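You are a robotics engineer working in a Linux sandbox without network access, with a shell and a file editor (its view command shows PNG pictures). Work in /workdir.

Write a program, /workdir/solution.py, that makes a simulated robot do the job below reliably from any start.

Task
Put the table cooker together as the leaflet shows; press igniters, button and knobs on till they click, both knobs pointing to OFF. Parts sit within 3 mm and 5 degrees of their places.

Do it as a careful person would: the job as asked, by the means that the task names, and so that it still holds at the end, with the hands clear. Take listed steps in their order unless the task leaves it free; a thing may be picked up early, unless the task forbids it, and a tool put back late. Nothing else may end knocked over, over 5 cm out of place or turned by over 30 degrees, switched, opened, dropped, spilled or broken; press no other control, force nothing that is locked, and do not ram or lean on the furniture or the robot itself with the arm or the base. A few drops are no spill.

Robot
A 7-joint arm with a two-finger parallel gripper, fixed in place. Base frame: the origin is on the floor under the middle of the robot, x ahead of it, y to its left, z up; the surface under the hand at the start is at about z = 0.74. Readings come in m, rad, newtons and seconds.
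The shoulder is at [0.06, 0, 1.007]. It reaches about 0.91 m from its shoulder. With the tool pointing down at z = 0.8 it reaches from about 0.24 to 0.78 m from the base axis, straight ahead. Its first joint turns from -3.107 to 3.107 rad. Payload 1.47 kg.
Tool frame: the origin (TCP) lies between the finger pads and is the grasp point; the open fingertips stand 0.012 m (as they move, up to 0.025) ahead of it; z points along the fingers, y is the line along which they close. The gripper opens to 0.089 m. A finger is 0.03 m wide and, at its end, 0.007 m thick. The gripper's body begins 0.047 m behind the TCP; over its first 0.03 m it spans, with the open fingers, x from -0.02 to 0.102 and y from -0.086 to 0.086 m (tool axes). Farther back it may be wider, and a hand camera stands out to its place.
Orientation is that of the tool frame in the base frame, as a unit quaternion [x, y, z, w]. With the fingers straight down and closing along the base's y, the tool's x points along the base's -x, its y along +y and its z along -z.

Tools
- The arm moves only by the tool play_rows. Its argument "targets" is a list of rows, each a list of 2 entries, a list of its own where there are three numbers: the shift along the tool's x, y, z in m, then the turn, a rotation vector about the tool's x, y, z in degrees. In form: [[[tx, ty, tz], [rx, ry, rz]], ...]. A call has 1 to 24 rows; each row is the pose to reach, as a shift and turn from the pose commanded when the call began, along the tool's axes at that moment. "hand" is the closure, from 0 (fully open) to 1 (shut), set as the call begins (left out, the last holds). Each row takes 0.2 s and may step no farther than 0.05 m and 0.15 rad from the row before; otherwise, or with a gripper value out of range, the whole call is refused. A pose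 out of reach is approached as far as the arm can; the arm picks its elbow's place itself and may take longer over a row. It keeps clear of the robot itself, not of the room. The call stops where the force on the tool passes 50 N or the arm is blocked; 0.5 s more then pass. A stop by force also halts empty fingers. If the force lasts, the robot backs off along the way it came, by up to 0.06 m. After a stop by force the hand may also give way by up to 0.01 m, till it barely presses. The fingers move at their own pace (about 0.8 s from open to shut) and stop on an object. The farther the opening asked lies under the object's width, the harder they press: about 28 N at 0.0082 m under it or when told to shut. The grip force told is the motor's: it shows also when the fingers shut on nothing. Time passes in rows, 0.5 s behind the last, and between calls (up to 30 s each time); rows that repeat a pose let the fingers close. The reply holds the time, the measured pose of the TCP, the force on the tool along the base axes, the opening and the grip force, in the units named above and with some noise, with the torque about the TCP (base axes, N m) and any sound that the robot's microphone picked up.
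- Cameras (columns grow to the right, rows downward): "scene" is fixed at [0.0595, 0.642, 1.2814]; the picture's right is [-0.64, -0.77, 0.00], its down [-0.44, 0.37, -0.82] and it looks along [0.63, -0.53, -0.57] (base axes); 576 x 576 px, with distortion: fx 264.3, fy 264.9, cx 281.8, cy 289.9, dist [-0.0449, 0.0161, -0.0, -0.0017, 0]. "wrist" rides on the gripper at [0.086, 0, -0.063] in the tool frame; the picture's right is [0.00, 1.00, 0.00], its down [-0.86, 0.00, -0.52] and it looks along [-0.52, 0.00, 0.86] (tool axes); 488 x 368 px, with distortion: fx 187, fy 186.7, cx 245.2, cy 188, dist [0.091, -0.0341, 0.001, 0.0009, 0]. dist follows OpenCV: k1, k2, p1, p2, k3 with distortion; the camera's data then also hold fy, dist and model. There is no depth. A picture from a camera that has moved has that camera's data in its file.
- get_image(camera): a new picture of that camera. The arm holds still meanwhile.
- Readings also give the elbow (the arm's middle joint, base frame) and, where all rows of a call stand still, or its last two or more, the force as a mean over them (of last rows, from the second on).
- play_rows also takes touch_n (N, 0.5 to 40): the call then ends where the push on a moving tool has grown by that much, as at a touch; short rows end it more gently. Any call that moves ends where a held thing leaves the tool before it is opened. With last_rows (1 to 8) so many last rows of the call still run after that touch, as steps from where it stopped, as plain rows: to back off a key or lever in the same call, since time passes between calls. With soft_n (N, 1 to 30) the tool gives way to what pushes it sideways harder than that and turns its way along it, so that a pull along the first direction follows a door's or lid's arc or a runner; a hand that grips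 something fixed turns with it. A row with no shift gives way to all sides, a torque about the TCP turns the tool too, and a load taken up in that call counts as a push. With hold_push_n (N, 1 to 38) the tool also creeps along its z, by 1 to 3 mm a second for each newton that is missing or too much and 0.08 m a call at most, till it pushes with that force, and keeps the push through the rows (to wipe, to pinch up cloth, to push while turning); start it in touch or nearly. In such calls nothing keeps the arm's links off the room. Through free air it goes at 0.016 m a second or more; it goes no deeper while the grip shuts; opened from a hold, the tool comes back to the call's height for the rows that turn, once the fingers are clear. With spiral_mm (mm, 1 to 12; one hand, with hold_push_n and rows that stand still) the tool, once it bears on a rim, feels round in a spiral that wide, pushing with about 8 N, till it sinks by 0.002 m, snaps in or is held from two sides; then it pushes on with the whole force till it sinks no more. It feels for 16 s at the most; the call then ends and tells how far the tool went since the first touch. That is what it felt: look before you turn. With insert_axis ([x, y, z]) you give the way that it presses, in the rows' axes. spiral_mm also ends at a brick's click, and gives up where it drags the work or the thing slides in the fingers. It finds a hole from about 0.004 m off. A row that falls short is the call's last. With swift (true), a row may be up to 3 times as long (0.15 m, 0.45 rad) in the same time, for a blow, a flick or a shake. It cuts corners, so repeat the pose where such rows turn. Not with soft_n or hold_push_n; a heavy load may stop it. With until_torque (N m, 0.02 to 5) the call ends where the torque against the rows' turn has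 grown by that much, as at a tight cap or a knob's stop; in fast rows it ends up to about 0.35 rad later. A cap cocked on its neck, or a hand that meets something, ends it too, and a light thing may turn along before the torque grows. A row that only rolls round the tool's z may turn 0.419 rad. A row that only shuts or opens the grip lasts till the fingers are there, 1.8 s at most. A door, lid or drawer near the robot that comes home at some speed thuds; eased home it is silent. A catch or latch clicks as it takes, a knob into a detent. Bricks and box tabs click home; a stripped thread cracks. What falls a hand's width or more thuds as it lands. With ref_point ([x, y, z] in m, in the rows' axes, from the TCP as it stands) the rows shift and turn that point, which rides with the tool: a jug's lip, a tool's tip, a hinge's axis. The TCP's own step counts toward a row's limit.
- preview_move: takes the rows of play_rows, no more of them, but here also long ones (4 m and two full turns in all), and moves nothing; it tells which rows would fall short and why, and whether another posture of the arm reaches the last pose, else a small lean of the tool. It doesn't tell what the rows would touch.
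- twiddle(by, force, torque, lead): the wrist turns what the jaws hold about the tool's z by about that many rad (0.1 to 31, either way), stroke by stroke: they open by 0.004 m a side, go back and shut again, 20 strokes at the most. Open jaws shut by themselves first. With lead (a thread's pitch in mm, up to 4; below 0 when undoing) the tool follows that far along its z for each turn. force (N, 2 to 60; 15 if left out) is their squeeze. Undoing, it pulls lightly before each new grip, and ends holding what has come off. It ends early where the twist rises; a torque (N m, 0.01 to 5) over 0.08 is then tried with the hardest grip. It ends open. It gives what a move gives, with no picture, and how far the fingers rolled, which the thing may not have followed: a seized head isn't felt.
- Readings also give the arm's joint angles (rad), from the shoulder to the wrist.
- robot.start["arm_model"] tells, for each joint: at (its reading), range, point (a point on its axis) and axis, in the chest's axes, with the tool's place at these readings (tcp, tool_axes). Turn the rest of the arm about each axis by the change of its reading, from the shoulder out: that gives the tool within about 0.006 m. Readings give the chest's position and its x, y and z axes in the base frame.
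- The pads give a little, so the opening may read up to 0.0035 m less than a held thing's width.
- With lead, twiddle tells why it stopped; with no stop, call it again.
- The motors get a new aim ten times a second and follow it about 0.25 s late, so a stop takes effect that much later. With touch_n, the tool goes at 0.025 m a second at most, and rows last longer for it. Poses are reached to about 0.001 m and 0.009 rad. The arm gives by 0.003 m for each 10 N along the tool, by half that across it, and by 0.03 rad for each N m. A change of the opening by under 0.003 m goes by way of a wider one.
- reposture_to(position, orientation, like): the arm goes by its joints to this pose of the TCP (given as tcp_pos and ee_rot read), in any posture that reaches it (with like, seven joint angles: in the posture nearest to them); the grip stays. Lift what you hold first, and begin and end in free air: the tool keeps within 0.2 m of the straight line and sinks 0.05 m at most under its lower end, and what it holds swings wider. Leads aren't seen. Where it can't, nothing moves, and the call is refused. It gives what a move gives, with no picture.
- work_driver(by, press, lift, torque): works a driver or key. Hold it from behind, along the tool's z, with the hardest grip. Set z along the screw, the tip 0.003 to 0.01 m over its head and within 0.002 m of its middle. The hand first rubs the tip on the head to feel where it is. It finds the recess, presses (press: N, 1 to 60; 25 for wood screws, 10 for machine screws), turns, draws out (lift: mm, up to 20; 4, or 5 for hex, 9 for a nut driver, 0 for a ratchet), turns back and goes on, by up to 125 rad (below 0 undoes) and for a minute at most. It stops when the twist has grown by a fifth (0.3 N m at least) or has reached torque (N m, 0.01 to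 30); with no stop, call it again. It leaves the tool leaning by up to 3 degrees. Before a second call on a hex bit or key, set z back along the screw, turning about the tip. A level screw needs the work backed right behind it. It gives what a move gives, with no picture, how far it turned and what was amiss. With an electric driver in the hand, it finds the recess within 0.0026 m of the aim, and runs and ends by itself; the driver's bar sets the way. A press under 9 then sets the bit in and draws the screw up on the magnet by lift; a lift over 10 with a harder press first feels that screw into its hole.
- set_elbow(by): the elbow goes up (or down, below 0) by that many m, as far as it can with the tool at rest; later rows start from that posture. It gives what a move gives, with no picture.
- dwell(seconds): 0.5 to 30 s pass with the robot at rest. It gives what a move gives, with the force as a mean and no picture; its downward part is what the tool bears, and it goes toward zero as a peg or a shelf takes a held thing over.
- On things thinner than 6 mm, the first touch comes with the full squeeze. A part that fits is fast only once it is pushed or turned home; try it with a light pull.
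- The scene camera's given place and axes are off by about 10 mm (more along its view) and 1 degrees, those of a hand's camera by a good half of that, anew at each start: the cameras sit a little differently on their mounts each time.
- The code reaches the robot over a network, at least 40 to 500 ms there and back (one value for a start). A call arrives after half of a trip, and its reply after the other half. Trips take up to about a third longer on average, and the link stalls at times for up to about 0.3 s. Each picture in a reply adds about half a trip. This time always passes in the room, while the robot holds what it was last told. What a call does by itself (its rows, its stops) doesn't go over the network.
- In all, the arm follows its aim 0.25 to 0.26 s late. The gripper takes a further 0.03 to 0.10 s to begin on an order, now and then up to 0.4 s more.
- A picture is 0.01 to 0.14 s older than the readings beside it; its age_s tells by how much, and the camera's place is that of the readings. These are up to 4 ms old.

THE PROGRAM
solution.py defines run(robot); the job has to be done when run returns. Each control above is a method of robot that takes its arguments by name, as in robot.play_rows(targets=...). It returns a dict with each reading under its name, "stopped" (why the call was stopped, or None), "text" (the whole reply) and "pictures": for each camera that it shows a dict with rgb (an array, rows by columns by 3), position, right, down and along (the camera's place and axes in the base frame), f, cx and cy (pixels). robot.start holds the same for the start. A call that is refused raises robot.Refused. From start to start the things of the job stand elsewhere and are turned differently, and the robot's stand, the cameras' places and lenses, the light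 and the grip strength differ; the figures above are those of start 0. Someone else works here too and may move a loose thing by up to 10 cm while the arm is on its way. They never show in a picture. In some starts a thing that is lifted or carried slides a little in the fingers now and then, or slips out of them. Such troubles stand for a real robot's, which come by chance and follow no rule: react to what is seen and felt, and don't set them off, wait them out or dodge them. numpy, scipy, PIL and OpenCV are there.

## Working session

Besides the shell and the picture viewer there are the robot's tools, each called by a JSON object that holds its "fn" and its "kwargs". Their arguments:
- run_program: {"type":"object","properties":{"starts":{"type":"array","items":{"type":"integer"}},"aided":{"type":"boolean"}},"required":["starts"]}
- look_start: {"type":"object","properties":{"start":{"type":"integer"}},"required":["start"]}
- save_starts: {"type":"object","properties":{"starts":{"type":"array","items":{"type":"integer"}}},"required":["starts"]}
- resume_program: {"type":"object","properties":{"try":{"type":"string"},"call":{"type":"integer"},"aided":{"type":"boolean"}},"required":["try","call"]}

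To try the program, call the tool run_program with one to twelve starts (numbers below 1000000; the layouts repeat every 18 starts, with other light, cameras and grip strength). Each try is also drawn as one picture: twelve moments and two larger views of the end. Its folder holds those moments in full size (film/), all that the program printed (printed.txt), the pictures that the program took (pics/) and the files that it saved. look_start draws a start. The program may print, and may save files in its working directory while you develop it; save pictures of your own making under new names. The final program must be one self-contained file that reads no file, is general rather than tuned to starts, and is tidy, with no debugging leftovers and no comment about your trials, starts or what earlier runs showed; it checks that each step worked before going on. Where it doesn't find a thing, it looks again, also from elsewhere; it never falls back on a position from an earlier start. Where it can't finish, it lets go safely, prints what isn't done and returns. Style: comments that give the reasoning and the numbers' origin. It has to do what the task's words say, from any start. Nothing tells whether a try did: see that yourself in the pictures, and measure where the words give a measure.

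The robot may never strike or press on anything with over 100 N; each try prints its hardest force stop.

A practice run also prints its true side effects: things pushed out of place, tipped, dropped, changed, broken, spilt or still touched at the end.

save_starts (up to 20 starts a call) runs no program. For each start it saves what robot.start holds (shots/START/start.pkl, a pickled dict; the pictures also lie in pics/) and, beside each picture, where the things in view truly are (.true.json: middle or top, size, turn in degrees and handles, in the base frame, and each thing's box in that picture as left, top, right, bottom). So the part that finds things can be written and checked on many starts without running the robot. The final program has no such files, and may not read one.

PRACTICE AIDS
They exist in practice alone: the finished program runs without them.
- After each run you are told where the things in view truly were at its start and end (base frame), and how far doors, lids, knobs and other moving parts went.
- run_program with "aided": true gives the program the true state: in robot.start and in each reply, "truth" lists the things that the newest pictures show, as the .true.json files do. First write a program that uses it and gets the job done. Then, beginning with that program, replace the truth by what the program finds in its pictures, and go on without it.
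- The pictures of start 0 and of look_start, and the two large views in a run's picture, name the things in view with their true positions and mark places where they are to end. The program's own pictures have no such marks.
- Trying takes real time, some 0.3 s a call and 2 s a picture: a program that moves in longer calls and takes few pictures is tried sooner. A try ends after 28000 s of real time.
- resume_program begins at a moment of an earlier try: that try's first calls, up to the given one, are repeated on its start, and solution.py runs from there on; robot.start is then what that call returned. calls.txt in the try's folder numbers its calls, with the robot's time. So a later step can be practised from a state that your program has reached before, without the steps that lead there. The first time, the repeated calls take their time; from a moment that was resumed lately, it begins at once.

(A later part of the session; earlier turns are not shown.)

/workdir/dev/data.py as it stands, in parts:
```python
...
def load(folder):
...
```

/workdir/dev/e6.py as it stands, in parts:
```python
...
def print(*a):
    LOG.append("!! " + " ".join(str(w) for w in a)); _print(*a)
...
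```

{"fn": "run_program", "kwargs": {"starts": [65,55,59,61,62,63], "aided": true}}

```text
start 65: the program ran to its end; ended at 1696 s after 763 calls; force stops 0; side effects: none; picture: runs/018_start65/film.png
truly, at the start (base frame, m): table cooker middle [0.505, 0.234, 0.774], turned -90.0 degrees; drip ring middle [0.626, 0.605, 0.754], turned 124.0 degrees; large burner body middle [0.648, 0.482, 0.761], turned -106.0 degrees; large flame crown middle [0.553, 0.464, 0.754], turned -90.0 degrees; large flame cap middle [0.467, 0.464, 0.754], turned -90.0 degrees; pan support middle [0.401, 0.7, 0.765], turned 162.0 degrees; drip ring middle [0.675, -0.166, 0.754], turned -26.0 degrees; small burner body middle [0.598, -0.041, 0.761], turned 13.0 degrees; small flame crown middle [0.329, 0.196, 0.746], turned -167.0 degrees; small flame cap middle [0.54, -0.034, 0.754], turned 97.0 degrees; pan support middle [0.441, -0.15, 0.769], turned 177.0 degrees; igniter middle [0.525, 0.69, 0.745], turned -5.0 degrees; gas knob middle [0.322, 0.357, 0.751], turned -78.0 degrees; igniter middle [0.637, -0.068, 0.758], turned -95.0 degrees; gas knob middle [0.333, -0.188, 0.759], turned -120.0 degrees; spark button middle [0.343, 0.275, 0.747], turned 118.0 degrees
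truly, at the end (base frame, m): table cooker middle [0.505, 0.234, 0.774], turned -90.0 degrees; drip ring middle [0.52, 0.319, 0.795], turned 139.0 degrees; large burner body middle [0.52, 0.319, 0.799], turned -121.0 degrees; large flame crown middle [0.521, 0.319, 0.814], turned -105.0 degrees; large flame cap middle [0.521, 0.319, 0.82], turned -105.0 degrees; pan support middle [0.521, 0.32, 0.813], turned 90.0 degrees; drip ring middle [0.52, 0.149, 0.795], turned 19.0 degrees; small burner body middle [0.52, 0.149, 0.799], turned 30.0 degrees; small flame crown middle [0.52, 0.149, 0.814], turned -119.0 degrees; small flame cap middle [0.52, 0.15, 0.826], turned 119.0 degrees; pan support middle [0.52, 0.15, 0.813], turned -180.0 degrees; gas knob middle [0.416, 0.319, 0.811], turned -90.0 degrees; igniter middle [0.491, 0.319, 0.797], turned -132.0 degrees; gas knob middle [0.416, 0.149, 0.811], turned -90.0 degrees; spark button middle [0.416, 0.234, 0.808], turned 126.0 degrees; table cooker leaflet middle [0.795, 0.21, 0.873], turned -92.0 degrees
left igniter: dropped on purpose
No loose igniter is known; looking over the table again.
right igniter: the fingers closed to 0 mm instead of 10 mm
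right igniter: dropped on purpose
left drip ring: dropped on purpose
right drip ring: dropped on purpose
large burner body: dropped on purpose
large flame crown: dropped on purpose
small flame crown: dropped on purpose
small flame cap: dropped on purpose
left pan support: dropped on purpose
left gas knob: dropped on purpose
right gas knob: dropped on purpose
spark button: dropped on purpose
The cooker is assembled.
calls 763 time 1695.8 3190 cpu 848

start 55: the program ran to its end; ended at 1693 s after 761 calls; force stops 0; side effects: none; picture: runs/018_start55/film.png
truly, at the start (base frame, m): table cooker middle [0.455, 0.034, 0.774], turned -90.0 degrees; drip ring middle [0.54, 0.399, 0.754], turned -90.0 degrees; large burner body middle [0.505, 0.282, 0.761], turned 83.0 degrees; large flame crown middle [0.671, 0.39, 0.746], turned -124.0 degrees; large flame cap middle [0.417, 0.264, 0.754], turned -90.0 degrees; pan support middle [0.338, 0.464, 0.765], turned -22.0 degrees; drip ring middle [0.622, -0.334, 0.754], turned -125.0 degrees; small burner body middle [0.689, -0.217, 0.753], turned 68.0 degrees; small flame crown middle [0.466, -0.209, 0.754], turned 35.0 degrees; small flame cap middle [0.497, -0.387, 0.754], turned -56.0 degrees; pan support middle [0.328, -0.405, 0.765], turned -82.0 degrees; igniter middle [0.257, 0.171, 0.75], turned -17.0 degrees; gas knob middle [0.264, 0.218, 0.757], turned -130.0 degrees; igniter middle [0.243, -0.182, 0.75], turned 13.0 degrees; gas knob middle [0.282, -0.091, 0.751], turned -115.0 degrees; spark button middle [0.298, 0.078, 0.747], turned -173.0 degrees
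truly, at the end (base frame, m): table cooker middle [0.455, 0.034, 0.774], turned -90.0 degrees; drip ring middle [0.469, 0.119, 0.795], turned -120.0 degrees; large burner body middle [0.469, 0.119, 0.799], turned 68.0 degrees; large flame crown middle [0.47, 0.119, 0.814], turned -172.0 degrees; large flame cap middle [0.469, 0.119, 0.82], turned -35.0 degrees; pan support middle [0.47, 0.119, 0.813], turned -90.0 degrees; drip ring middle [0.47, -0.052, 0.795], turned -97.0 degrees; small burner body middle [0.47, -0.051, 0.799], turned 144.0 degrees; small flame crown middle [0.47, -0.05, 0.814], turned 65.0 degrees; small flame cap middle [0.471, -0.05, 0.82], turned 52.0 degrees; pan support middle [0.47, -0.05, 0.813], turned -90.0 degrees; igniter middle [0.441, 0.119, 0.797], turned -78.0 degrees; gas knob middle [0.366, -0.051, 0.811], turned -90.0 degrees; igniter middle [0.441, -0.051, 0.797], turned 60.0 degrees; gas knob middle [0.366, 0.119, 0.811], turned -90.0 degrees; spark button middle [0.366, 0.034, 0.808], turned -172.0 degrees
left igniter: dropped on purpose
right drip ring: dropped on purpose
large flame crown: dropped on purpose
large flame cap: the fingers closed to 0 mm instead of 58 mm
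large flame cap: dropped on purpose
small flame cap: dropped on purpose
left pan support: dropped on purpose
right pan support: dropped on purpose
right pan support: it slipped out of the fingers
left gas knob: dropped on purpose
left gas knob: it didn't go into its place
right gas knob: dropped on purpose
The cooker is assembled.
calls 761 time 1693.1 2952 cpu 573

start 59: the program ran to its end; ended at 941 s after 436 calls; force stops 0; side effects: none; picture: runs/018_start59/film.png
truly, at the start (base frame, m): table cooker middle [0.505, 0.134, 0.774], turned -90.0 degrees; drip ring middle [0.567, 0.607, 0.752], turned 164.0 degrees; large burner body middle [0.609, 0.408, 0.761], turned -60.0 degrees; large flame crown middle [0.353, 0.57, 0.754], turned -2.0 degrees; large flame cap middle [0.623, 0.485, 0.754], turned -178.0 degrees; pan support middle [0.341, 0.422, 0.769], turned -51.0 degrees; drip ring middle [0.68, -0.232, 0.753], turned 75.0 degrees; small burner body middle [0.543, -0.122, 0.761], turned 129.0 degrees; small flame crown middle [0.562, -0.29, 0.754], turned 21.0 degrees; small flame cap middle [0.467, -0.096, 0.754], turned -90.0 degrees; pan support middle [0.444, -0.314, 0.765], turned 85.0 degrees; igniter middle [0.36, 0.163, 0.75], turned 78.0 degrees; gas knob middle [0.315, 0.214, 0.751], turned 111.0 degrees; igniter middle [0.576, -0.212, 0.758], turned 57.0 degrees; gas knob middle [0.322, 0.08, 0.751], turned -127.0 degrees; spark button middle [0.357, -0.004, 0.747], turned 166.0 degrees
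truly, at the end (base frame, m): table cooker middle [0.505, 0.134, 0.774], turned -90.0 degrees; drip ring middle [0.519, 0.219, 0.795], turned 104.0 degrees; large burner body middle [0.519, 0.219, 0.799], turned -60.0 degrees; large flame crown middle [0.519, 0.219, 0.814], turned -92.0 degrees; large flame cap middle [0.52, 0.219, 0.82], turned 167.0 degrees; pan support middle [0.519, 0.22, 0.813], turned -90.0 degrees; drip ring middle [0.52, 0.05, 0.795], turned 120.0 degrees; small burner body middle [0.52, 0.049, 0.799], turned 144.0 degrees; small flame crown middle [0.52, 0.049, 0.814], turned 51.0 degrees; small flame cap middle [0.521, 0.049, 0.82], turned -73.0 degrees; pan support middle [0.521, 0.05, 0.813], turned 90.0 degrees; gas knob middle [0.416, 0.219, 0.811], turned -90.0 degrees; igniter middle [0.491, 0.049, 0.797], turned 72.0 degrees; gas knob middle [0.416, 0.049, 0.811], turned -90.0 degrees; spark button middle [0.416, 0.134, 0.808], turned 136.0 degrees; yellow prep board middle [0.495, -0.181, 0.747], turned -90.0 degrees
large flame crown: dropped on purpose
left pan support: dropped on purpose
spark button: dropped on purpose
The cooker is assembled.
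calls 436 time 940.7 1514 cpu 226

start 61: the program ran to its end; ended at 2142 s after 846 calls; force stops 0; side effects: ringcooker button on the floor; picture: runs/018_start61/film.png
truly, at the start (base frame, m): table cooker middle [0.368, 0.416, 0.774], turned -45.0 degrees; drip ring middle [0.11, 0.746, 0.754], turned -174.0 degrees; large burner body middle [0.149, 0.341, 0.753], turned 153.0 degrees; large flame crown middle [0.219, 0.621, 0.754], turned -151.0 degrees; large flame cap middle [0.117, 0.523, 0.754], turned 135.0 degrees; pan support middle [-0.02, 0.597, 0.765], turned 35.0 degrees; drip ring middle [0.745, 0.159, 0.754], turned 146.0 degrees; small burner body middle [0.721, 0.38, 0.753], turned 55.0 degrees; small flame crown middle [0.343, 0.204, 0.746], turned -125.0 degrees; small flame cap middle [0.482, 0.195, 0.754], turned 46.0 degrees; pan support middle [0.581, 0.053, 0.769], turned 67.0 degrees; gas knob middle [0.065, 0.44, 0.755], turned 32.0 degrees; igniter middle [0.239, 0.301, 0.75], turned -61.0 degrees; gas knob middle [0.558, 0.296, 0.759], turned 172.0 degrees; spark button middle [0.3, 0.244, 0.747], turned 166.0 degrees; yellow prep board middle [0.584, 0.187, 0.747], turned -45.0 degrees
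truly, at the end (base frame, m): table cooker middle [0.368, 0.416, 0.774], turned -45.0 degrees; drip ring middle [0.318, 0.487, 0.795], turned -112.0 degrees; large burner body middle [0.318, 0.487, 0.799], turned 135.0 degrees; large flame crown middle [0.318, 0.486, 0.814], turned -165.0 degrees; large flame cap middle [0.317, 0.486, 0.82], turned 15.0 degrees; pan support middle [0.217, 0.568, 0.793], turned -84.0 degrees; drip ring middle [0.439, 0.367, 0.795], turned 118.0 degrees; small flame crown middle [0.439, 0.367, 0.814], turned -110.0 degrees; small flame cap middle [0.439, 0.366, 0.82], turned 62.0 degrees; pan support middle [0.319, 0.486, 0.813], turned -135.0 degrees; igniter middle [0.419, 0.347, 0.797], turned -113.0 degrees; gas knob middle [0.245, 0.414, 0.811], turned -45.0 degrees; igniter middle [0.299, 0.467, 0.797], turned -76.0 degrees; gas knob middle [0.365, 0.293, 0.811], turned -45.0 degrees; table cooker leaflet middle [0.563, 0.626, 0.873], turned -42.0 degrees; yellow prep board middle [0.584, 0.187, 0.747], turned -45.0 degrees
right igniter: dropped on purpose
left drip ring: dropped on purpose
right drip ring: dropped on purpose
small burner body: dropped on purpose
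large flame cap: dropped on purpose
left pan support: dropped on purpose
left pan support: it is not to be made out in the fingers
left pan support: it is not to be made out in the fingers
No loose pan support is known; looking over the table again.
No loose pan support is known; looking over the table again.
No loose pan support is known; looking over the table again.
GAVE UP right pan support no loose pan support is to be found
right gas knob: dropped on purpose
spark button: dropped on purpose
No loose spark button is known; looking over the table again.
No loose spark button is known; looking over the table again.
No loose spark button is known; looking over the table again.
GAVE UP spark button no loose spark button is to be found
The left pan support is no longer in its place.
No loose pan support is known; looking over the table again.
The cooker is assembled.
calls 846 time 2141.8 3709 cpu 1009

start 62: the program ran to its end; ended at 3737 s after 1247 calls; force stops 2, the hardest at 66 N; side effects: none; picture: runs/018_start62/film.png
truly, at the start (base frame, m): table cooker middle [0.455, 0.134, 0.774], turned -90.0 degrees; drip ring middle [0.54, 0.499, 0.754], turned -90.0 degrees; large burner body middle [0.701, 0.423, 0.753], turned -53.0 degrees; large flame crown middle [0.503, 0.364, 0.754], turned -90.0 degrees; large flame cap middle [0.584, 0.349, 0.754], turned 88.0 degrees; pan support middle [0.336, 0.587, 0.765], turned -9.0 degrees; drip ring middle [0.588, -0.238, 0.754], turned -144.0 degrees; small burner body middle [0.534, -0.083, 0.761], turned 33.0 degrees; small flame crown middle [0.29, 0.097, 0.746], turned -152.0 degrees; small flame cap middle [0.258, -0.204, 0.747], turned -159.0 degrees; pan support middle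 [0.397, -0.319, 0.765], turned 95.0 degrees; igniter middle [0.291, 0.183, 0.75], turned 55.0 degrees; gas knob middle [0.297, 0.239, 0.751], turned 114.0 degrees; igniter middle [0.261, -0.139, 0.75], turned -160.0 degrees; gas knob middle [0.355, -0.107, 0.759], turned 145.0 degrees; spark button middle [0.601, -0.109, 0.755], turned 113.0 degrees
truly, at the end (base frame, m): table cooker middle [0.455, 0.134, 0.774], turned -90.0 degrees; drip ring middle [0.469, 0.219, 0.795], turned -85.0 degrees; large burner body middle [0.469, 0.219, 0.799], turned -130.0 degrees; large flame crown middle [0.469, 0.218, 0.814], turned 166.0 degrees; large flame cap middle [0.47, 0.218, 0.82], turned 86.0 degrees; pan support middle [0.47, 0.22, 0.813], turned -90.0 degrees; drip ring middle [0.469, 0.05, 0.795], turned -113.0 degrees; small burner body middle [0.47, 0.05, 0.799], turned 30.0 degrees; small flame crown middle [0.379, 0.413, 0.754], turned 132.0 degrees; small flame cap middle [0.257, -0.204, 0.747], turned -159.0 degrees; pan support middle [0.474, 0.1, 0.822], turned 102.0 degrees; gas knob middle [0.366, 0.219, 0.811], turned -90.0 degrees; igniter middle [0.261, -0.139, 0.75], turned -160.0 degrees; gas knob middle [0.366, 0.049, 0.811], turned -90.0 degrees; spark button middle [0.366, 0.134, 0.808], turned -130.0 degrees; table cooker leaflet middle [0.742, 0.127, 0.873], turned -88.0 degrees
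 down
GAVE UP left igniter 10 attempts at the left igniter have failed
right igniter: the fingers met something on their way down
right igniter: the fingers met something on their way down
right igniter: the fingers met something on their way down
right igniter: the fingers met something on their way down
right igniter: the fingers met something on their way down
right igniter: each look showed it differently
right igniter: the fingers met something on their way down
right igniter: the fingers met something on their way down
GAVE UP right igniter there is no room to grip the igniter
left drip ring: dropped on purpose
large burner body: dropped on purpose
large flame crown: it didn't go into its place
large flame crown: it didn't go into its place
The large burner body is no longer in its place.
No loose large burner body is known; looking over the table again.
large flame crown: the fingers closed to 0 mm instead of 56 mm
small flame crown: there is no clear way for the arm
small flame crown: there is no clear way for the arm
small flame crown: there is no clear way for the arm
small flame crown: there is no clear way for the arm
small flame crown: there is no clear way for the arm
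small flame crown: there is no clear way for the arm
small flame crown: there is no clear way for the arm
small flame crown: there is no clear way for the arm
small flame crown: there is no clear way for the arm
small flame crown: there is no clear way for the arm
GAVE UP small flame crown 10 attempts at the small flame crown have failed
left pan support: dropped on purpose
No loose pan support is known; looking over the table again.
No loose pan support is known; looking over the table again.
No loose pan support is known; looking over the table again.
GAVE UP right pan support no loose pan support is to be found
right gas knob: dropped on purpose
spark button: dropped on purpose
The left pan support is no longer in its place.
left pan support: it doesn't sit in its place
left pan support: it slipped out of the fingers
left pan support: it didn't go into its place
left pan support: the arm was stopped on its way (stopped in row 17: the force on the tool passed its limit at 66 N (the readings are from after the stop))
left pan support: the arm was stopped on its way (stopped in row 3: the force on the tool passed its limit at 55 N (the readings are from after the stop))
left pan support: it slipped out of the fingers
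The cooker is assembled.
calls 1247 time 3737.1 6540 cpu 2072

start 63: the program ran to its end; ended at 1681 s after 747 calls; force stops 0; side effects: ringcooker knob0 on the floor; picture: runs/018_start63/film.png
truly, at the start (base frame, m): table cooker middle [0.505, 0.134, 0.774], turned -90.0 degrees; drip ring middle [0.599, 0.586, 0.753], turned -76.0 degrees; large burner body middle [0.546, 0.418, 0.761], turned 153.0 degrees; large flame crown middle [0.374, 0.4, 0.754], turned 9.0 degrees; large flame cap middle [0.452, 0.391, 0.754], turned 179.0 degrees; pan support middle [0.434, 0.54, 0.769], turned -10.0 degrees; drip ring middle [0.582, -0.246, 0.754], turned -87.0 degrees; small burner body middle [0.619, -0.132, 0.761], turned 110.0 degrees; small flame crown middle [0.711, -0.145, 0.746], turned -74.0 degrees; small flame cap middle [0.484, -0.181, 0.754], turned 174.0 degrees; pan support middle [0.354, -0.303, 0.765], turned -162.0 degrees; igniter middle [0.305, 0.406, 0.75], turned 119.0 degrees; gas knob middle [0.333, 0.225, 0.751], turned -39.0 degrees; igniter middle [0.348, -0.188, 0.758], turned -97.0 degrees; gas knob middle [0.554, -0.118, 0.759], turned 59.0 degrees; spark button middle [0.623, -0.316, 0.755], turned -76.0 degrees
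truly, at the end (base frame, m): table cooker middle [0.505, 0.134, 0.774], turned -90.0 degrees; drip ring middle [0.519, 0.22, 0.795], turned -91.0 degrees; large burner body middle [0.52, 0.219, 0.799], turned 75.0 degrees; large flame crown middle [0.52, 0.218, 0.814], turned -79.0 degrees; large flame cap middle [0.52, 0.219, 0.82], turned 130.0 degrees; pan support middle [0.52, 0.219, 0.813], turned -90.0 degrees; drip ring middle [0.519, 0.05, 0.795], turned -58.0 degrees; small burner body middle [0.52, 0.049, 0.799], turned -172.0 degrees; small flame crown middle [0.52, 0.049, 0.814], turned -12.0 degrees; small flame cap middle [0.52, 0.049, 0.82], turned -156.0 degrees; pan support middle [0.519, 0.049, 0.813], turned -90.0 degrees; gas knob middle [0.27, 0.307, 0.011], turned -92.0 degrees; igniter middle [0.491, 0.049, 0.797], turned -68.0 degrees; gas knob middle [0.416, 0.219, 0.811], turned -90.0 degrees; spark button middle [0.416, 0.134, 0.808], turned -31.0 degrees; table cooker leaflet middle [0.796, 0.164, 0.873], turned -89.0 degrees
right igniter: dropped on purpose
left drip ring: dropped on purpose
right drip ring: dropped on purpose
large burner body: dropped on purpose
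small burner body: dropped on purpose
small burner body: it slipped out of the fingers
large flame crown: dropped on purpose
small flame crown: dropped on purpose
large flame cap: dropped on purpose
large flame cap: it slipped out of the fingers
right pan support: dropped on purpose
left gas knob: dropped on purpose
No loose gas knob is known; looking over the table again.
GAVE UP right gas knob there is no room to grip the gas knob
The cooker is assembled.
calls 747 time 1681.1 3105 cpu 856
```

```bash
cd /workdir/runs; grep -A22 "DROP small flame cap" 018_start65/log.txt | sed 's/np.float64//g' | cut -c1-180; grep -A1 "review small flame cap" 018_start65/log.txt | tail -2; cat > /tmp/q.py <<'E'
import pickle,numpy as np,sys
d=pickle.load(open('/workdir/runs/'+sys.argv[1]+'/rec.pkl','rb'))
seen=set(); a,b=int(sys.argv[3]),int(sys.argv[4]); out={}
for n,T in d['truth']:
    if a<=n<=b:
        out[n]=[(t['centre'],t['tilt']) for t in T if t['name']==sys.argv[2]] or out.get(n)
last=None
for n,v in out.items():
    if v and v!=last: print(n,v); last=v
E
python3 /tmp/q.py 018_start65 "small flame cap" 0 999
```

```text
[515 p135 t1160] DROP small flame cap [-17. -25.   0.] [([0.478, 0.095, 0.807], 177)]
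!! small flame cap: dropped on purpose
[515 p135 t1160] lost at [0.503 0.124 0.852] 0.0616
[522 p138 t1170] fallen [([0.478, 0.095, 0.801], 4, -108, (0.81))]
[529 p141 t1213] cooker [-0.  -0.4  0. ] [[0.93 0.42]]
[529 p141 t1213] review right drip ring 3
[529 p141 t1213] seated [-0.3 -0.6  0.3] [-0. -0. -0.] [0.87 0.87 0.87] 
[529 p141 t1213] review small burner body 0
[529 p141 t1213] review small flame crown 3
[529 p141 t1213] seated [-0.7 -0.4  0. ] [ 0. -0.  0.] [0.7  0.68 0.68] 
[529 p141 t1213] small flame cap direct R 0.49 tilt 4 lean 6 10 roll -0.8 0.1 [0.52  0.149 0.814]
[531 p142 t1247] hover [ 0.2 -0.1 -0. ] 3 0.81 0.78 3
[534 p142 t1252] grip 45.8 45.6 [-0.   0.3 -0.1] [-0.6, -1.0, 2.7]
[538 p143 t1257] in hand [0.72 0.55] [-0.1  0.2  0.1] [-0.4 -0.3  0.1] 0.3
[538 p143 t1257] cooker [-0.1 -0.2  0. ] [[0.95 0.37]]
[543 p143 t1262] over [-0.4  0.4 -0. ] [-0.2  0.1  0.2]
[544 p143 t1264] touch 0.8 drop 1.0 False
[548 p144 t1267] seated [-0.2 -0.5  0. ] [-0.  0. -0.] [0.64 0.67 0.68] 
[548 p144 t1267] left pan support direct R 0.81 tilt 5 lean 7 10 roll -0.2 0.7 [0.52  0.319 0.792]
[550 p145 t1272] hover [-0.1  0.1 -0.1] 5 0.68 0.74 3
[554 p145 t1278] grip 6.0 5.6 [ 0.1 -0.3 -0.3] [-0.7, 0.2, 0.4]
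[559 p146 t1286] DROP left pan support [-13.  30.   0.] [([0.506, 0.349, 0.826], 12), ([0.441, -0.15, 0.769], 0)]
!! left pan support: dropped on purpose
[762 p194 t1692] review small flame cap 3
[762 p194 t1692] seated [-0.2 -0.2  0. ] [ 0.  0. -0.] [0.61 0.62 0.62] 
0 [([0.54, -0.034, 0.754], 0)]
45 [([0.485, -0.024, 0.754], 0)]
134 [([0.478, 0.095, 0.807], 177)]
142 [([0.519, 0.15, 0.854], 179)]
143 [([0.52, 0.15, 0.826], 180)]
```

```bash
cd /workdir; ls; ls runs | tail -20; wc -l dev/src/*; cat dev/mk.py
```

```text
dev
pics
runs
shots
solution.py
start0
view
013_start32
014_start0
015_start13
015_start3
016_start42
016_start47
016_start49
016_start50
017_start55
017_start56
017_start57
017_start58
017_start60
017_start65
018_start55
018_start59
018_start61
018_start62
018_start63
018_start65
   279 dev/src/a_geom.py
   193 dev/src/b_models.py
   263 dev/src/c_camera.py
   252 dev/src/d_arm.py
   232 dev/src/e_table.py
   113 dev/src/f_cooker.py
   192 dev/src/g_parts.py
   261 dev/src/h_grips.py
   477 dev/src/i_job.py
  2262 total
import glob,sys
s=''.join(open(f).read() for f in sorted(glob.glob('/workdir/dev/src/*.py')))
open('/workdir/dev/sol.py','w').write(s)
if len(sys.argv)>1:
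    if sys.argv[1]!='-': s+='\n\n'+''.join(open('/workdir/dev/'+f).read() for f in sys.argv[1:])
    open('/workdir/solution.py','w').write(s)
```

```bash
cd /workdir/dev; cat src/i_job.py
```

```text
# -------------------------------------------------------------------- the job

# Turn, forward lean and sideways lean (degrees) of the hand for the calibration's views.
CALIBRATION_VIEWS = (150, 0, 0), (90, 25, 0), (30, 0, 20), (-30, 30, 0), (-90, 0, -20), (-150, 0, 0)
# What the survey looks at (mm, cooker's frame); each view covers about 0.2 m all round.
SURVEY_SPOTS = (230, 350), (40, 330), (-130, 380), (-160, 190), (-160, 0), (-160, -190), (-130, -380), (40, -330), (230, -350)
ATTEMPTS = 10


class Job:
    def __init__(self, robot):
        self.robot, self.arm, self.table = robot, Arm(robot), Table()
        self.mover = Mover(self.arm, self.table)
        self.planner = Planner(self.mover)
        self.seats, self.hold_width = leaflet_steps(), None

    # ---- looking

    def find_cooker(self):
        """Finds the cooker and the leaflet, and calibrates the hand camera."""
        arm, table, start = self.arm, self.table, self.robot.start
        first = [View(start["pictures"]["scene"]), View(start["pictures"]["wrist"], arm.mount, start)]
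        rough, score = spot_cooker(first, table.z + COOKER_HEIGHT)
        for bearing in np.array([0, 50, -50]) * DEG:
            if score < 0.3:
                high = Pose(0.42 * level(bearing) + (table.z + 0.42) * UP, hand_down(bearing, -0.5 * level(bearing + np.pi / 2)))
                arm.follow(arm.rows_to(arm.pose.raised(high.p[2] - arm.pose.p[2])))
                arm.follow(arm.rows_to(high))
                first += [arm.look(), arm.look_scene()]
                rough, score = spot_cooker(first, table.z + COOKER_HEIGHT)
        if score < 0.3:
            raise Trouble("no cooker is to be seen")
        table.cooker, table.frame = Body(COOKER, rough), rough
        side, views = -np.sign(arm.angles[6]) or 1, []
        for swing, pitch, sway in np.array(CALIBRATION_VIEWS) * DEG:
            yaw = arm.bearing(rough.p) + side * swing
            R = hand_down(yaw, sway * level(yaw) - pitch * level(yaw + np.pi / 2))
            with suppress(NoWay):
                self.mover.travel(Pose(rough.p - R @ (np.array([-0.08, 0, 0.225]) + arm.mount.camera.p), R))
                views.append(arm.look())
        table.frame = table.cooker.pose = calibrate(arm.mount, views, rough)
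        table.z = table.cooker.pose.p[2] - COOKER_HEIGHT
        first[1].update()
        leaflet = spot_leaflet(first + views, table.cooker.pose)
        if leaflet:
            table.leaflet = Body(LEAFLET, leaflet)
            fit_leaflet(views, table)
        return views

    def survey(self, more_views=(), offset=(0, 0), missing=None):
        """Looks over the whole table and notes the boards and every loose part; a missing kind also if it has fallen."""
        table, cooker = self.table, self.table.cooker.pose
        spots = [cooker(np.array([x + offset[0], y + offset[1] * np.sign(y), -50]) * MM) for x, y in SURVEY_SPOTS]
        if norm(spots[-1] - self.arm.pose.p) < norm(spots[0] - self.arm.pose.p):
            spots.reverse()
        views = [view for view in (self.mover.look_at(spot, 0.25) for spot in spots) if view]
        if table.grey is None:
            table.grey = table_grey(views, table)
        if table.leaflet:
            fit_leaflet([*views, *more_views], table)
        table.boards = list(find_boards(views, table))
        table.parts = [part for part in table.parts if part.seat]
        area = cooker(grid(0.31, 0.56, 2.5 * MM) + [0.06, 0, -0.045])
        table.parts += sightings(self.wanted(), [*views, *more_views], table, area, table.screens())
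        if missing:
            fallen = sightings([missing], views, table, area, table.screens(), 8, fallen=True)
            table.parts += [part for part in fallen if not any(other.kind is missing and part.overlaps(other)
                                                               for other in table.parts)][:3]

    def wanted(self):
        return [kind for kind in KINDS if any(seat.kind is kind and not seat.part for seat in self.seats)]

    def search_around(self, point, span):
        """Takes a new look at the loose parts around a point, where something is not as it was."""
        table = self.table
        point = np.array([*point[:2], table.z + 0.015])
        views = self.mover.close_ups(point, 0.24)
        if views:
            table.parts = [part for part in table.parts if part.seat or np.abs(part.pose.p - point)[:2].max() > span - 0.01]
            table.parts += sightings(self.wanted(), views, table, point + grid(span, span, 2.5 * MM), table.screens(), 1)

    def search_fallen(self, kind, point, span):
        """Looks around a point for a part that may lie in any way.  Notes it and returns it, or None."""
        table = self.table
        point = np.array([*point[:2], table.heights(point[None], [table.cooker])[0] + 0.01])
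        views = self.mover.close_ups(point, 0.13 + span + kind.shape.radius / 2)
        area = point + grid(span, span, 1.5 * MM if span < 0.03 else 2.5 * MM)
        found = sightings([kind], views, table, area, table.screens(), 8, fallen=True) if views else []
        found = [part for part in found if not any(other.kind is kind and norm(other.middle - part.middle) < 8 * MM
                                                   for other in table.parts)]
        log("fallen", [(np.round(p.middle, 3).tolist(), round(p.pose.tilt / DEG), round(heading(p.pose.axis) / DEG), round(p.score, 2)) for p in found[:3]])
        if found and found[0].score > 0.33:
            found[0].inspected = span < 0.03
            table.parts.append(found[0])
            return found[0]
        return None

    def inspect(self, part):
        """Looks at a doubtful part closely; returns what is really there, or None."""
        self.table.parts.remove(part)
        return self.search_fallen(part.kind, part.middle, 0.026 if part.kind.disc else 0.018)

    def locate(self, seat):
        """A loose part for this seat.  If none is known, the table is surveyed again, from other places."""
        for offset in ((0, 0), (50, 40), (-30, -60), None):
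            while loose := [part for part in self.table.parts if part.kind is seat.kind and not part.seat]:
                part = max(loose, key=lambda part: min(part.score, 0.5) - 0.1 * norm(part.pose.p - self.seat_pose(seat).p))
                if part.inspected or part.score > 0.45 and part.kind is not IGNITER and part.pose.tilt < 25 * DEG:
                    return part
                self.inspect(part)
            if offset:
                print(f"No loose {seat.kind.name} is known; looking over the table again.")
                self.survey(offset=offset, missing=seat.kind)
        raise Hopeless(f"no loose {seat.kind.name} is to be found")

    def still_there(self, part, view):
        """False if the view shows the part's place well, and no such part on it."""
        match, seen = edge_scores(part.shape, part.pose, view, grid(3 * MM, 3 * MM, MM).reshape(-1, 3), self.table.screens(part))
        near = norm(part.pose.p - view.camera.p) < (0.2 if part.kind is IGNITER else 0.27)
        return not (near and seen.mean() > 0.6 and (match / (seen + 0.05)).max() < 0.14)

    def seat_pose(self, seat):
        return self.table.cooker.pose @ seat.pose

    def follow_cooker(self, view):
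        """Notes where the cooker now stands; it is loose, and may have been pushed.  Returns how it has moved."""
        table, before = self.table, self.table.cooker.pose
        screens = [part for part in table.parts if part.seat or part is self.mover.held]
        pose, shares = fit_pose(COOKER, before, [view], np.array(FLAT) / 8, (3, 2, 1.5), screens)
        log("cooker", np.round(before.local(pose.p) / MM, 1), np.round(shares, 2))
        if shares[0, 0] < 0.4:
            self.arm.shift(0.12 * UP)
            views = [self.arm.look()]
            rough = spot_cooker([*views, self.arm.look_scene()], before.p[2])[0]
            fits = [fit_pose(COOKER, best_match(COOKER, start, views, grid(0.024, 0.024, 1.5 * MM), turns_about(UP, 6, 1.5))[0],
                             views, FLAT, (3, 2, 1.5)) for start in (before, rough)]
            pose, shares = max(fits, key=lambda fit: fit[1][0, 0])
            if shares[0, 0] < 0.4:
                raise Trouble("the cooker is not to be made out")
        if norm(pose.p - before.p) < 1.3 * MM and angle_between(pose.R[:, 0], before.R[:, 0]) < 0.6 * DEG:
            return Pose()
        table.cooker.pose, moved = pose, pose @ before.inverse()
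        for part in table.parts:
            if part.seat:
                part.pose = moved @ part.pose
        return moved

    # ---- handling

    def hover(self, part, grip):
        """Goes over the part with the fingers ready and measures its pose from there.  Returns whether
        the grip still suits: a knob, for one, may turn out to point the other way."""
        tool, table = part.pose @ grip.tool, self.table
        self.mover.travel(tool.shifted(HOVER * rising(tool)), hand=closure(grip.ready))
        view, screens = self.arm.look(), table.screens(part)
        gone = [other for other in table.parts if not other.seat and not self.still_there(other, view)]
        table.parts = [other for other in table.parts if other not in gone]
        for other in gone:
            if other.score > 0.45 or other is part:
                self.search_around(other.pose.p, 0.125)
                raise Trouble(f"the {other.kind.name} was no longer where it had been seen")
        if seen_edges(part.shape, part.pose, view, screens)[2] < 0.4:
            return True
        start = best_match(part.shape, part.pose, [view], grid(4 * MM, 4 * MM, 0.8 * MM), screens=screens)[0]
        seen = fit_part(part.kind, part.pose, [view] + part.views[:2], table, screens)
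        if norm(start.p - part.pose.p) > 2.5 * MM:
            seen = max(seen, fit_part(part.kind, start, [view], table, screens), key=lambda fit: fit.score)
        log("hover", np.round((seen.pose.p - part.pose.p) / MM, 1), round(seen.pose.tilt / DEG), round(part.score, 2), round(seen.score, 2), len(seen.views))
        if seen.score < PLAUSIBLE:
            if not self.inspect(part):
                self.search_around(part.pose.p, 0.125)
            raise Trouble("from close by it didn't look as before")
        before, part.pose, part.views = part.pose, seen.pose, seen.views
        return norm(seen.pose.p - before.p) < 3 * MM and norm(turn_vector(seen.pose.R @ before.R.T)) < 8 * DEG

    def pick(self, part, grip):
        arm, tool = self.arm, part.pose @ grip.tool
        way = rising(tool)
        arm.follow(arm.rows_to(tool.shifted(0.03 * way), 0.015))
        arm.settle(tool.p + 0.03 * way, MM)
        touched = arm.shift(tool.p - arm.pose.p, 4 * MM, touch_n=6)
        if not touched:
            arm.settle(tool.p, 0.7 * MM)
        if norm(tool.p - arm.pose.p) > 2.5 * MM:
            log("short by", np.round((tool.p - arm.pose.p) / MM, 1), touched)
            arm.shift(HOVER * way)
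            if touched:
                self.search_around(part.pose.p, 0.125)
            raise Trouble("the fingers met something on their way down" if touched else "the arm fell short of it")
        arm.set_hand(0)
        log("grip", round(arm.width / MM, 1), round(grip.width / MM, 1), np.round(tool.local(arm.pose.p) / MM, 1), arm.reply["ft_force"])
        if abs(arm.width + MM - grip.width) > 3.5 * MM:
            found, part.inspected, part.score = arm.width, False, 0.4
            arm.set_hand(max(grip.ready, found + 0.006))
            arm.shift(HOVER * way)
            self.search_around(part.pose.p, 0.125)
            raise Trouble(f"the fingers closed to {found / MM:.0f} mm instead of {grip.width / MM:.0f} mm")
        # The pads centre the part between them; along them it stays where it stood.
        off = arm.pose.local(part.pose(grip.spot)) - grip.part(grip.spot)
        self.mover.held, self.mover.grip = part, grip.slid(np.array([off[0], 0, off[2], 0, 0, 0]))
        self.hold_width = arm.width
        arm.shift(0.015 * way, 5 * MM)
        arm.shift((HOVER - 0.015) * UP, 0.02)

    def measure_grip(self, view):
        """Measures how the part sits in the fingers: it can slide along the pads and turn about their
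        line.  Returns whether it has done so."""
        part, grip, tool = self.mover.held, self.mover.grip, view.tool
        if abs(self.arm.width - self.hold_width) > 4 * MM:
            raise Lost("the fingers have closed on less than they held")
        slides = grid(8 * MM, 6 * MM, MM).reshape(-1, 3)[:, [0, 2, 1]] + 2 * MM * UP
        starts = []
        for pivot in spread(-20 * DEG, 20 * DEG, 4 * DEG):
            match, seen = edge_scores(part.shape, tool @ grip.slid(np.array([0, 0, 0, 0, pivot, 0])).part, view,
                                      slides @ tool.R.T, count=160)
            scores = match / np.maximum(seen, 0.4) - 8 * norm(slides) - 0.2 * abs(pivot)
            starts.append((scores.max(), np.array([*slides[scores.argmax()], 0, pivot, 0])))
        fits = []
        # One view tells depth poorly: a pose far from the expected one has to fit clearly better to be believed.
        for start, handicap in ((np.zeros(6), 0), (max(starts, key=lambda start: start[0])[1], 0.17)):
            x, shares = fit_edges(part.shape, [view], lambda x, view: (tool @ grip.slid(start + x).part, view.camera),
                                  [0.002, 0.0005, 0.001, 0.02, 0.05, 0.02], (3, 2, 1.5, 1))
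            fits.append((shares[0, 0] - handicap, start + x))
        merit, x = max(fits, key=lambda fit: fit[0])
        moved = norm(grip.slid(x).part(part.shape.surface) - grip.part(part.shape.surface)).mean()
        log("in hand", np.round([f[0] for f in fits], 2), np.round(x[:3] / MM, 1), np.round(x[3:] / DEG, 1), round(moved / MM, 1))
        if merit < 0.2:
            raise Trouble("it is not to be made out in the fingers")
        # A small part in the fingers' shadow is measured to 1.5 mm; where it stood, it was to 0.3 mm.
        if moved > 1.8 * MM or part.shape.radius > 0.04:
            self.mover.grip = grip.slid(x)
        part.pose = tool @ self.mover.grip.part
        if part.kind is KNOB and mark_contrast(part.pose, [view]) < -0.2:
            raise Trouble("its mark is at the other end")
        return moved > 2.5 * MM

    def carry(self, plan, lift):
        """Takes the held part over its goal, till it has come there without sliding; returns the view."""
        mover = self.mover
        for _ in range(4):
            mover.travel((plan.goal @ mover.grip.tool).raised(lift))
            view = self.arm.look()
            if not self.measure_grip(view):
                return view
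            tool = plan.goal @ mover.grip.tool
            if mover.room(tool.raised(plan.drop + 2 * MM), self.arm.width, [mover.held]) < 0 or not mover.reaches(tool, 0):
                break
        raise Trouble("it has slid in the fingers")

    def lower(self, tool, height):
        """Lowers the tool till it touches, at most to this height over the pose; returns its height over it."""
        self.arm.shift((tool.p[2] + height - self.arm.pose.p[2]) * UP, 1.5 * MM, touch_n=3)
        return self.arm.pose.p[2] - tool.p[2]

    def insert(self, seat, plan):
        """One try at setting the held part into its seat; returns whether it is in."""
        arm = self.arm
        plan.goal = self.follow_cooker(self.carry(plan, seat.entry + 0.022)) @ plan.goal
        tool, depth = plan.goal @ self.mover.grip.tool, plan.drop or -2 * MM
        if norm((tool.p - arm.pose.p)[:2]) > 0.01:
            return False
        over = tool.raised(seat.entry + 5 * MM)
        arm.follow(arm.rows_to(over, 0.01))
        arm.settle(over.p)
        log("over", np.round((arm.pose.p - over.p) / MM, 1), np.round(turn_vector(arm.pose.R @ tool.R.T) / DEG, 1))
        arm.clicked = False
        height = self.lower(tool, depth)
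        log("touch", round(height / MM, 1), "drop", round(plan.drop / MM, 1), arm.clicked)
        # A part that stops this high rests on the rim of its hole, or of its pin.
        rim = max(seat.entry - (4 if seat.clicks else 2.5) * MM, plan.drop + 1.8 * MM)
        if not arm.clicked and rim < height < seat.entry + 4 * MM:
            arm.play([arm.pose] * 4, hold_push_n=12, spiral_mm=4, insert_axis=(-UP @ arm.pose.R).tolist())
            height = arm.pose.p[2] - tool.p[2]
            log("spiral", np.round((arm.pose.p - tool.p) / MM, 1), arm.clicked, arm.reply["stopped"][:60] if arm.reply["stopped"] else None)
        if seat.clicks:
            home = arm.clicked or height < seat.entry - 2 * MM and self.press_home(tool)
        else:
            if plan.drop + 1.5 * MM < height < seat.entry - 2 * MM:
                height = self.lower(tool, depth)
            home = height < seat.entry - 1.5 * MM
        if home:
            self.ease_off()
        else:
            arm.shift(0.02 * UP, 2 * MM, touch_n=8)
        return home

    def press_home(self, tool):
        """Presses the held part down till it clicks.  Without a click it may be beside its pin, so it gets a
        light pull; if it holds, it may still be jammed askew, so it is gripped afresh and pressed once more."""
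        arm = self.arm
        for afresh in (False, True):
            if afresh:
                arm.set_hand(self.mover.grip.opening(1.5 * MM))
                self.lower(tool, 1.5 * MM)
                arm.set_hand(0)
            arm.shift((tool.p[2] - 6 * MM - arm.pose.p[2]) * UP, MM, touch_n=20)
            log("push", np.round((arm.pose.p - tool.p) / MM, 1), arm.clicked, arm.reply["ft_force"])
            if arm.clicked:
                return True
            self.ease_off()
            pulled = arm.shift(6 * MM * UP, MM, touch_n=5)
            log("pull", np.round((arm.pose.p - tool.p) / MM, 1), pulled)
            if not pulled:
                return False
        return arm.pose.p[2] - tool.p[2] < 4 * MM

    def ease_off(self):
        """Takes back what the arm has given (3 mm for 10 N), or it would spring down as the fingers open."""
        for _ in range(3):
            push = self.arm.reply["ft_force"][2]
            if push > 4:
                self.arm.shift((push - 2) * 0.3 * MM * UP)

    def release(self):
        part, grip, arm = self.mover.held, self.mover.grip, self.arm
        part.pose, part.views, part.inspected, part.score = arm.pose @ grip.part, [], False, 0.4
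        arm.set_hand(grip.opening(RELEASE_GAP))
        self.mover.held = None
        arm.shift(0.015 * rising(arm.pose), 5 * MM)
        arm.shift((HOVER - 0.015) * UP, 0.02)

    def set_down(self, plan):
        """Puts the held part on a free place."""
        tool = plan.goal @ self.mover.grip.tool
        self.mover.travel(tool.raised(0.025))
        log("set down", round(self.lower(tool, plan.drop - 3 * MM) / MM, 1), plan.drop)
        self.release()

    def in_place(self, seat, views):
        """Whether the views show the part in its seat.  Seen at a slant, a part that sits too high seems shifted."""
        kind, goal, screens = seat.kind, seat.part.pose, self.table.screens(seat.part)
        start = best_match(kind.shape, goal, views, grid(8 * MM, 8 * MM, MM), screens=screens)[0]
        sway = min(0.05, 2 * MM / kind.foot) if kind is not IGNITER else 0.01
        fits = [fit_pose(kind.shape, pose, views, [0.002, 0.002, 0.0002, tilt, tilt, 0.1 if kind.period else 1e-5],
                         (2, 1.5, 1), screens) for pose, tilt in ((goal, 0.002), (goal, sway), (start, sway))]
        # Black on black, a cap's two rims can be mixed up and seem tilted: that has to fit clearly better.
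        pose, shares = fits[np.argmax([fit[1][:, 0].mean() - handicap for fit, handicap in zip(fits, (0, 0.11, 0.12))])]
        off, turned = norm(pose.p - goal.p), norm(turn_vector(pose.R @ goal.R.T))
        log("seated", np.round(goal.local(pose.p) / MM, 1), np.round(turn_vector(pose.R @ goal.R.T) / DEG, 1), np.round([f[1][:, 0].mean() for f in fits], 2), round(mark_contrast(pose, views), 2) if kind is KNOB else "")
        return (shares[:, 0].mean() > 0.25 and off < 3 * MM and turned < 4.5 * DEG
                and (kind is not KNOB or mark_contrast(pose, views) > 0))

    def check(self, seat, views):
        """Whether a fitted part sits; in doubt it is looked at from more sides.  If not, it counts as loose again."""
        part = seat.part
        if self.in_place(seat, views) or self.in_place(seat, self.mover.close_ups(part.middle, 0.16) or views):
            return True
        if seat.clicks:
            raise Hopeless(f"the {seat.name} has clicked on, but doesn't look right")
        seat.part = part.seat = None
        self.inspect(part)
        return False

    def review(self, near=None):
        """Looks again at the loose parts of both burners, or of one that is near a point, as far as they
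        lie open to view.  Returns whether any has been knocked out of its seat."""
        knocked = False
        for side in SIDES:
            well = self.table.cooker.pose(np.array([WELL_X, side * WELL_Y, 10]) * MM)
            seats = [seat for seat in self.seats if seat.part and not seat.clicks and seat.pose.p[1] * side > 0]
            if not seats or near is not None and norm((near - well)[:2]) > 0.13:
                continue
            views = self.mover.close_ups(well, 0.2)
            if views:
                self.follow_cooker(views[len(views) // 2])
            for seat in seats:
                screens = self.table.screens(seat.part)
                shown = [view for view in views if seen_edges(seat.kind.shape, seat.part.pose, view, screens)[2] > 0.45]
                log("review", seat.name, len(shown))
                if shown and not self.check(seat, shown):
                    print(f"The {seat.name} is no longer in its place.")
                    knocked = True
        return knocked

    def fit(self, seat):
        """One go at a seat: either the part goes in, or it is brought to where it can be gripped for that."""
        part, tried = self.locate(seat), seat.tried
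        for _ in range(3):
            plan, direct = self.planner.plan_move(part, seat, tried)
            tool = part.pose @ plan.grip.tool
            log(seat.name, "direct" if direct else "halt", "R", round(norm(part.pose.p[:2]), 2), "tilt", round(part.pose.tilt / DEG), "lean", round(angle_between(tool.axis, -UP) / DEG), round(angle_between((plan.goal @ plan.grip.tool).axis, -UP) / DEG), "roll", round(self.arm.roll(tool), 1), round(self.arm.roll(plan.goal @ plan.grip.tool), 1), np.round(plan.goal.p, 3))
            tried.append(tool)
            if self.hover(part, plan.grip):
                break
            tried.pop()
        else:
            raise Trouble("each look showed it differently")
        self.pick(part, plan.grip)
        if not direct:
            self.carry(plan, 0.04)
            self.set_down(plan)
            tried.clear()
        elif any(self.insert(seat, plan) for _ in range(3)):
            self.release()
            seat.part, part.seat, part.pose = part, seat, plan.goal
            if not self.check(seat, [self.arm.look()]):
                raise Trouble("it doesn't sit in its place")
        else:
            raise Trouble("it didn't go into its place")

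    def free_hand(self, lost):
        """Looks for a part that has slipped out, or puts away what is still held."""
        part, mover = self.mover.held, self.mover
        if part and not lost:
            plan = self.planner.plan_put_away(part, mover.grip)
            if not plan:
                raise Hopeless(f"there is no free place for the {part.kind.name}")
            with suppress(Lost):
                return self.set_down(plan)
        if part:
            # The loss is told a moment late, so the part lies somewhat back along the way.
            point = (self.arm.pose @ mover.grip.part).p
            back = (part.pose.p - point) * [1, 1, 0]
            log("lost at", np.round(point, 3), self.arm.width)
            mover.held = None
            self.table.parts.remove(part)
            self.arm.shift(0.03 * UP, hand=0)
            self.search_fallen(part.kind, point + unit(back) * min(norm(back), 0.06), 0.1)

    def recover(self, trouble):
        """After a step that went wrong: frees the hand, and looks at what the mishap may have moved."""
        where, touched = self.arm.pose.p, self.mover.held or isinstance(trouble, Bump)
        self.free_hand(isinstance(trouble, Lost))
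        if isinstance(trouble, Bump):
            self.search_around(where, 0.125)
        if touched:
            self.review(where)

    @property
    def open_seats(self):
        return [seat for seat in self.seats if not seat.part]

    def assemble(self):
        """Fills the seats in their order, till a last look finds every part in its place."""
        trouble = None
        while self.open_seats or self.review():
            seat = self.open_seats[0]
            seat.attempts += 1
            if seat.attempts > ATTEMPTS:
                raise Hopeless(f"{ATTEMPTS} attempts at the {seat.name} have failed")
            try:
                if trouble:
                    self.recover(trouble)
                trouble = None
                self.fit(self.open_seats[0])
            except Hopeless:
                raise
            except Trouble as error:
                print(f"{seat.name}: {error}")
                trouble = error

    def withdraw(self):
        """Leaves the hand empty and well above everything."""
        with suppress(Trouble):
            if self.mover.held:
                self.arm.shift(-0.25 * UP, 0.01, touch_n=3)
                self.release()
        with suppress(Trouble):
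            self.arm.shift(max(self.table.z + 0.25 - self.arm.pose.p[2], 0) * UP, 0.02)


def log(*words):
    print("  ", *words)


def run(robot):
    job = Job(robot)
    try:
        job.survey(job.find_cooker())
        job.assemble()
    except (Trouble, robot.Refused) as trouble:
        print(f"Stopping: {trouble}")
    job.withdraw()
    names = ", ".join(seat.name for seat in job.open_seats)
    print(f"Not done: {names}." if names else "The cooker is assembled.")
```

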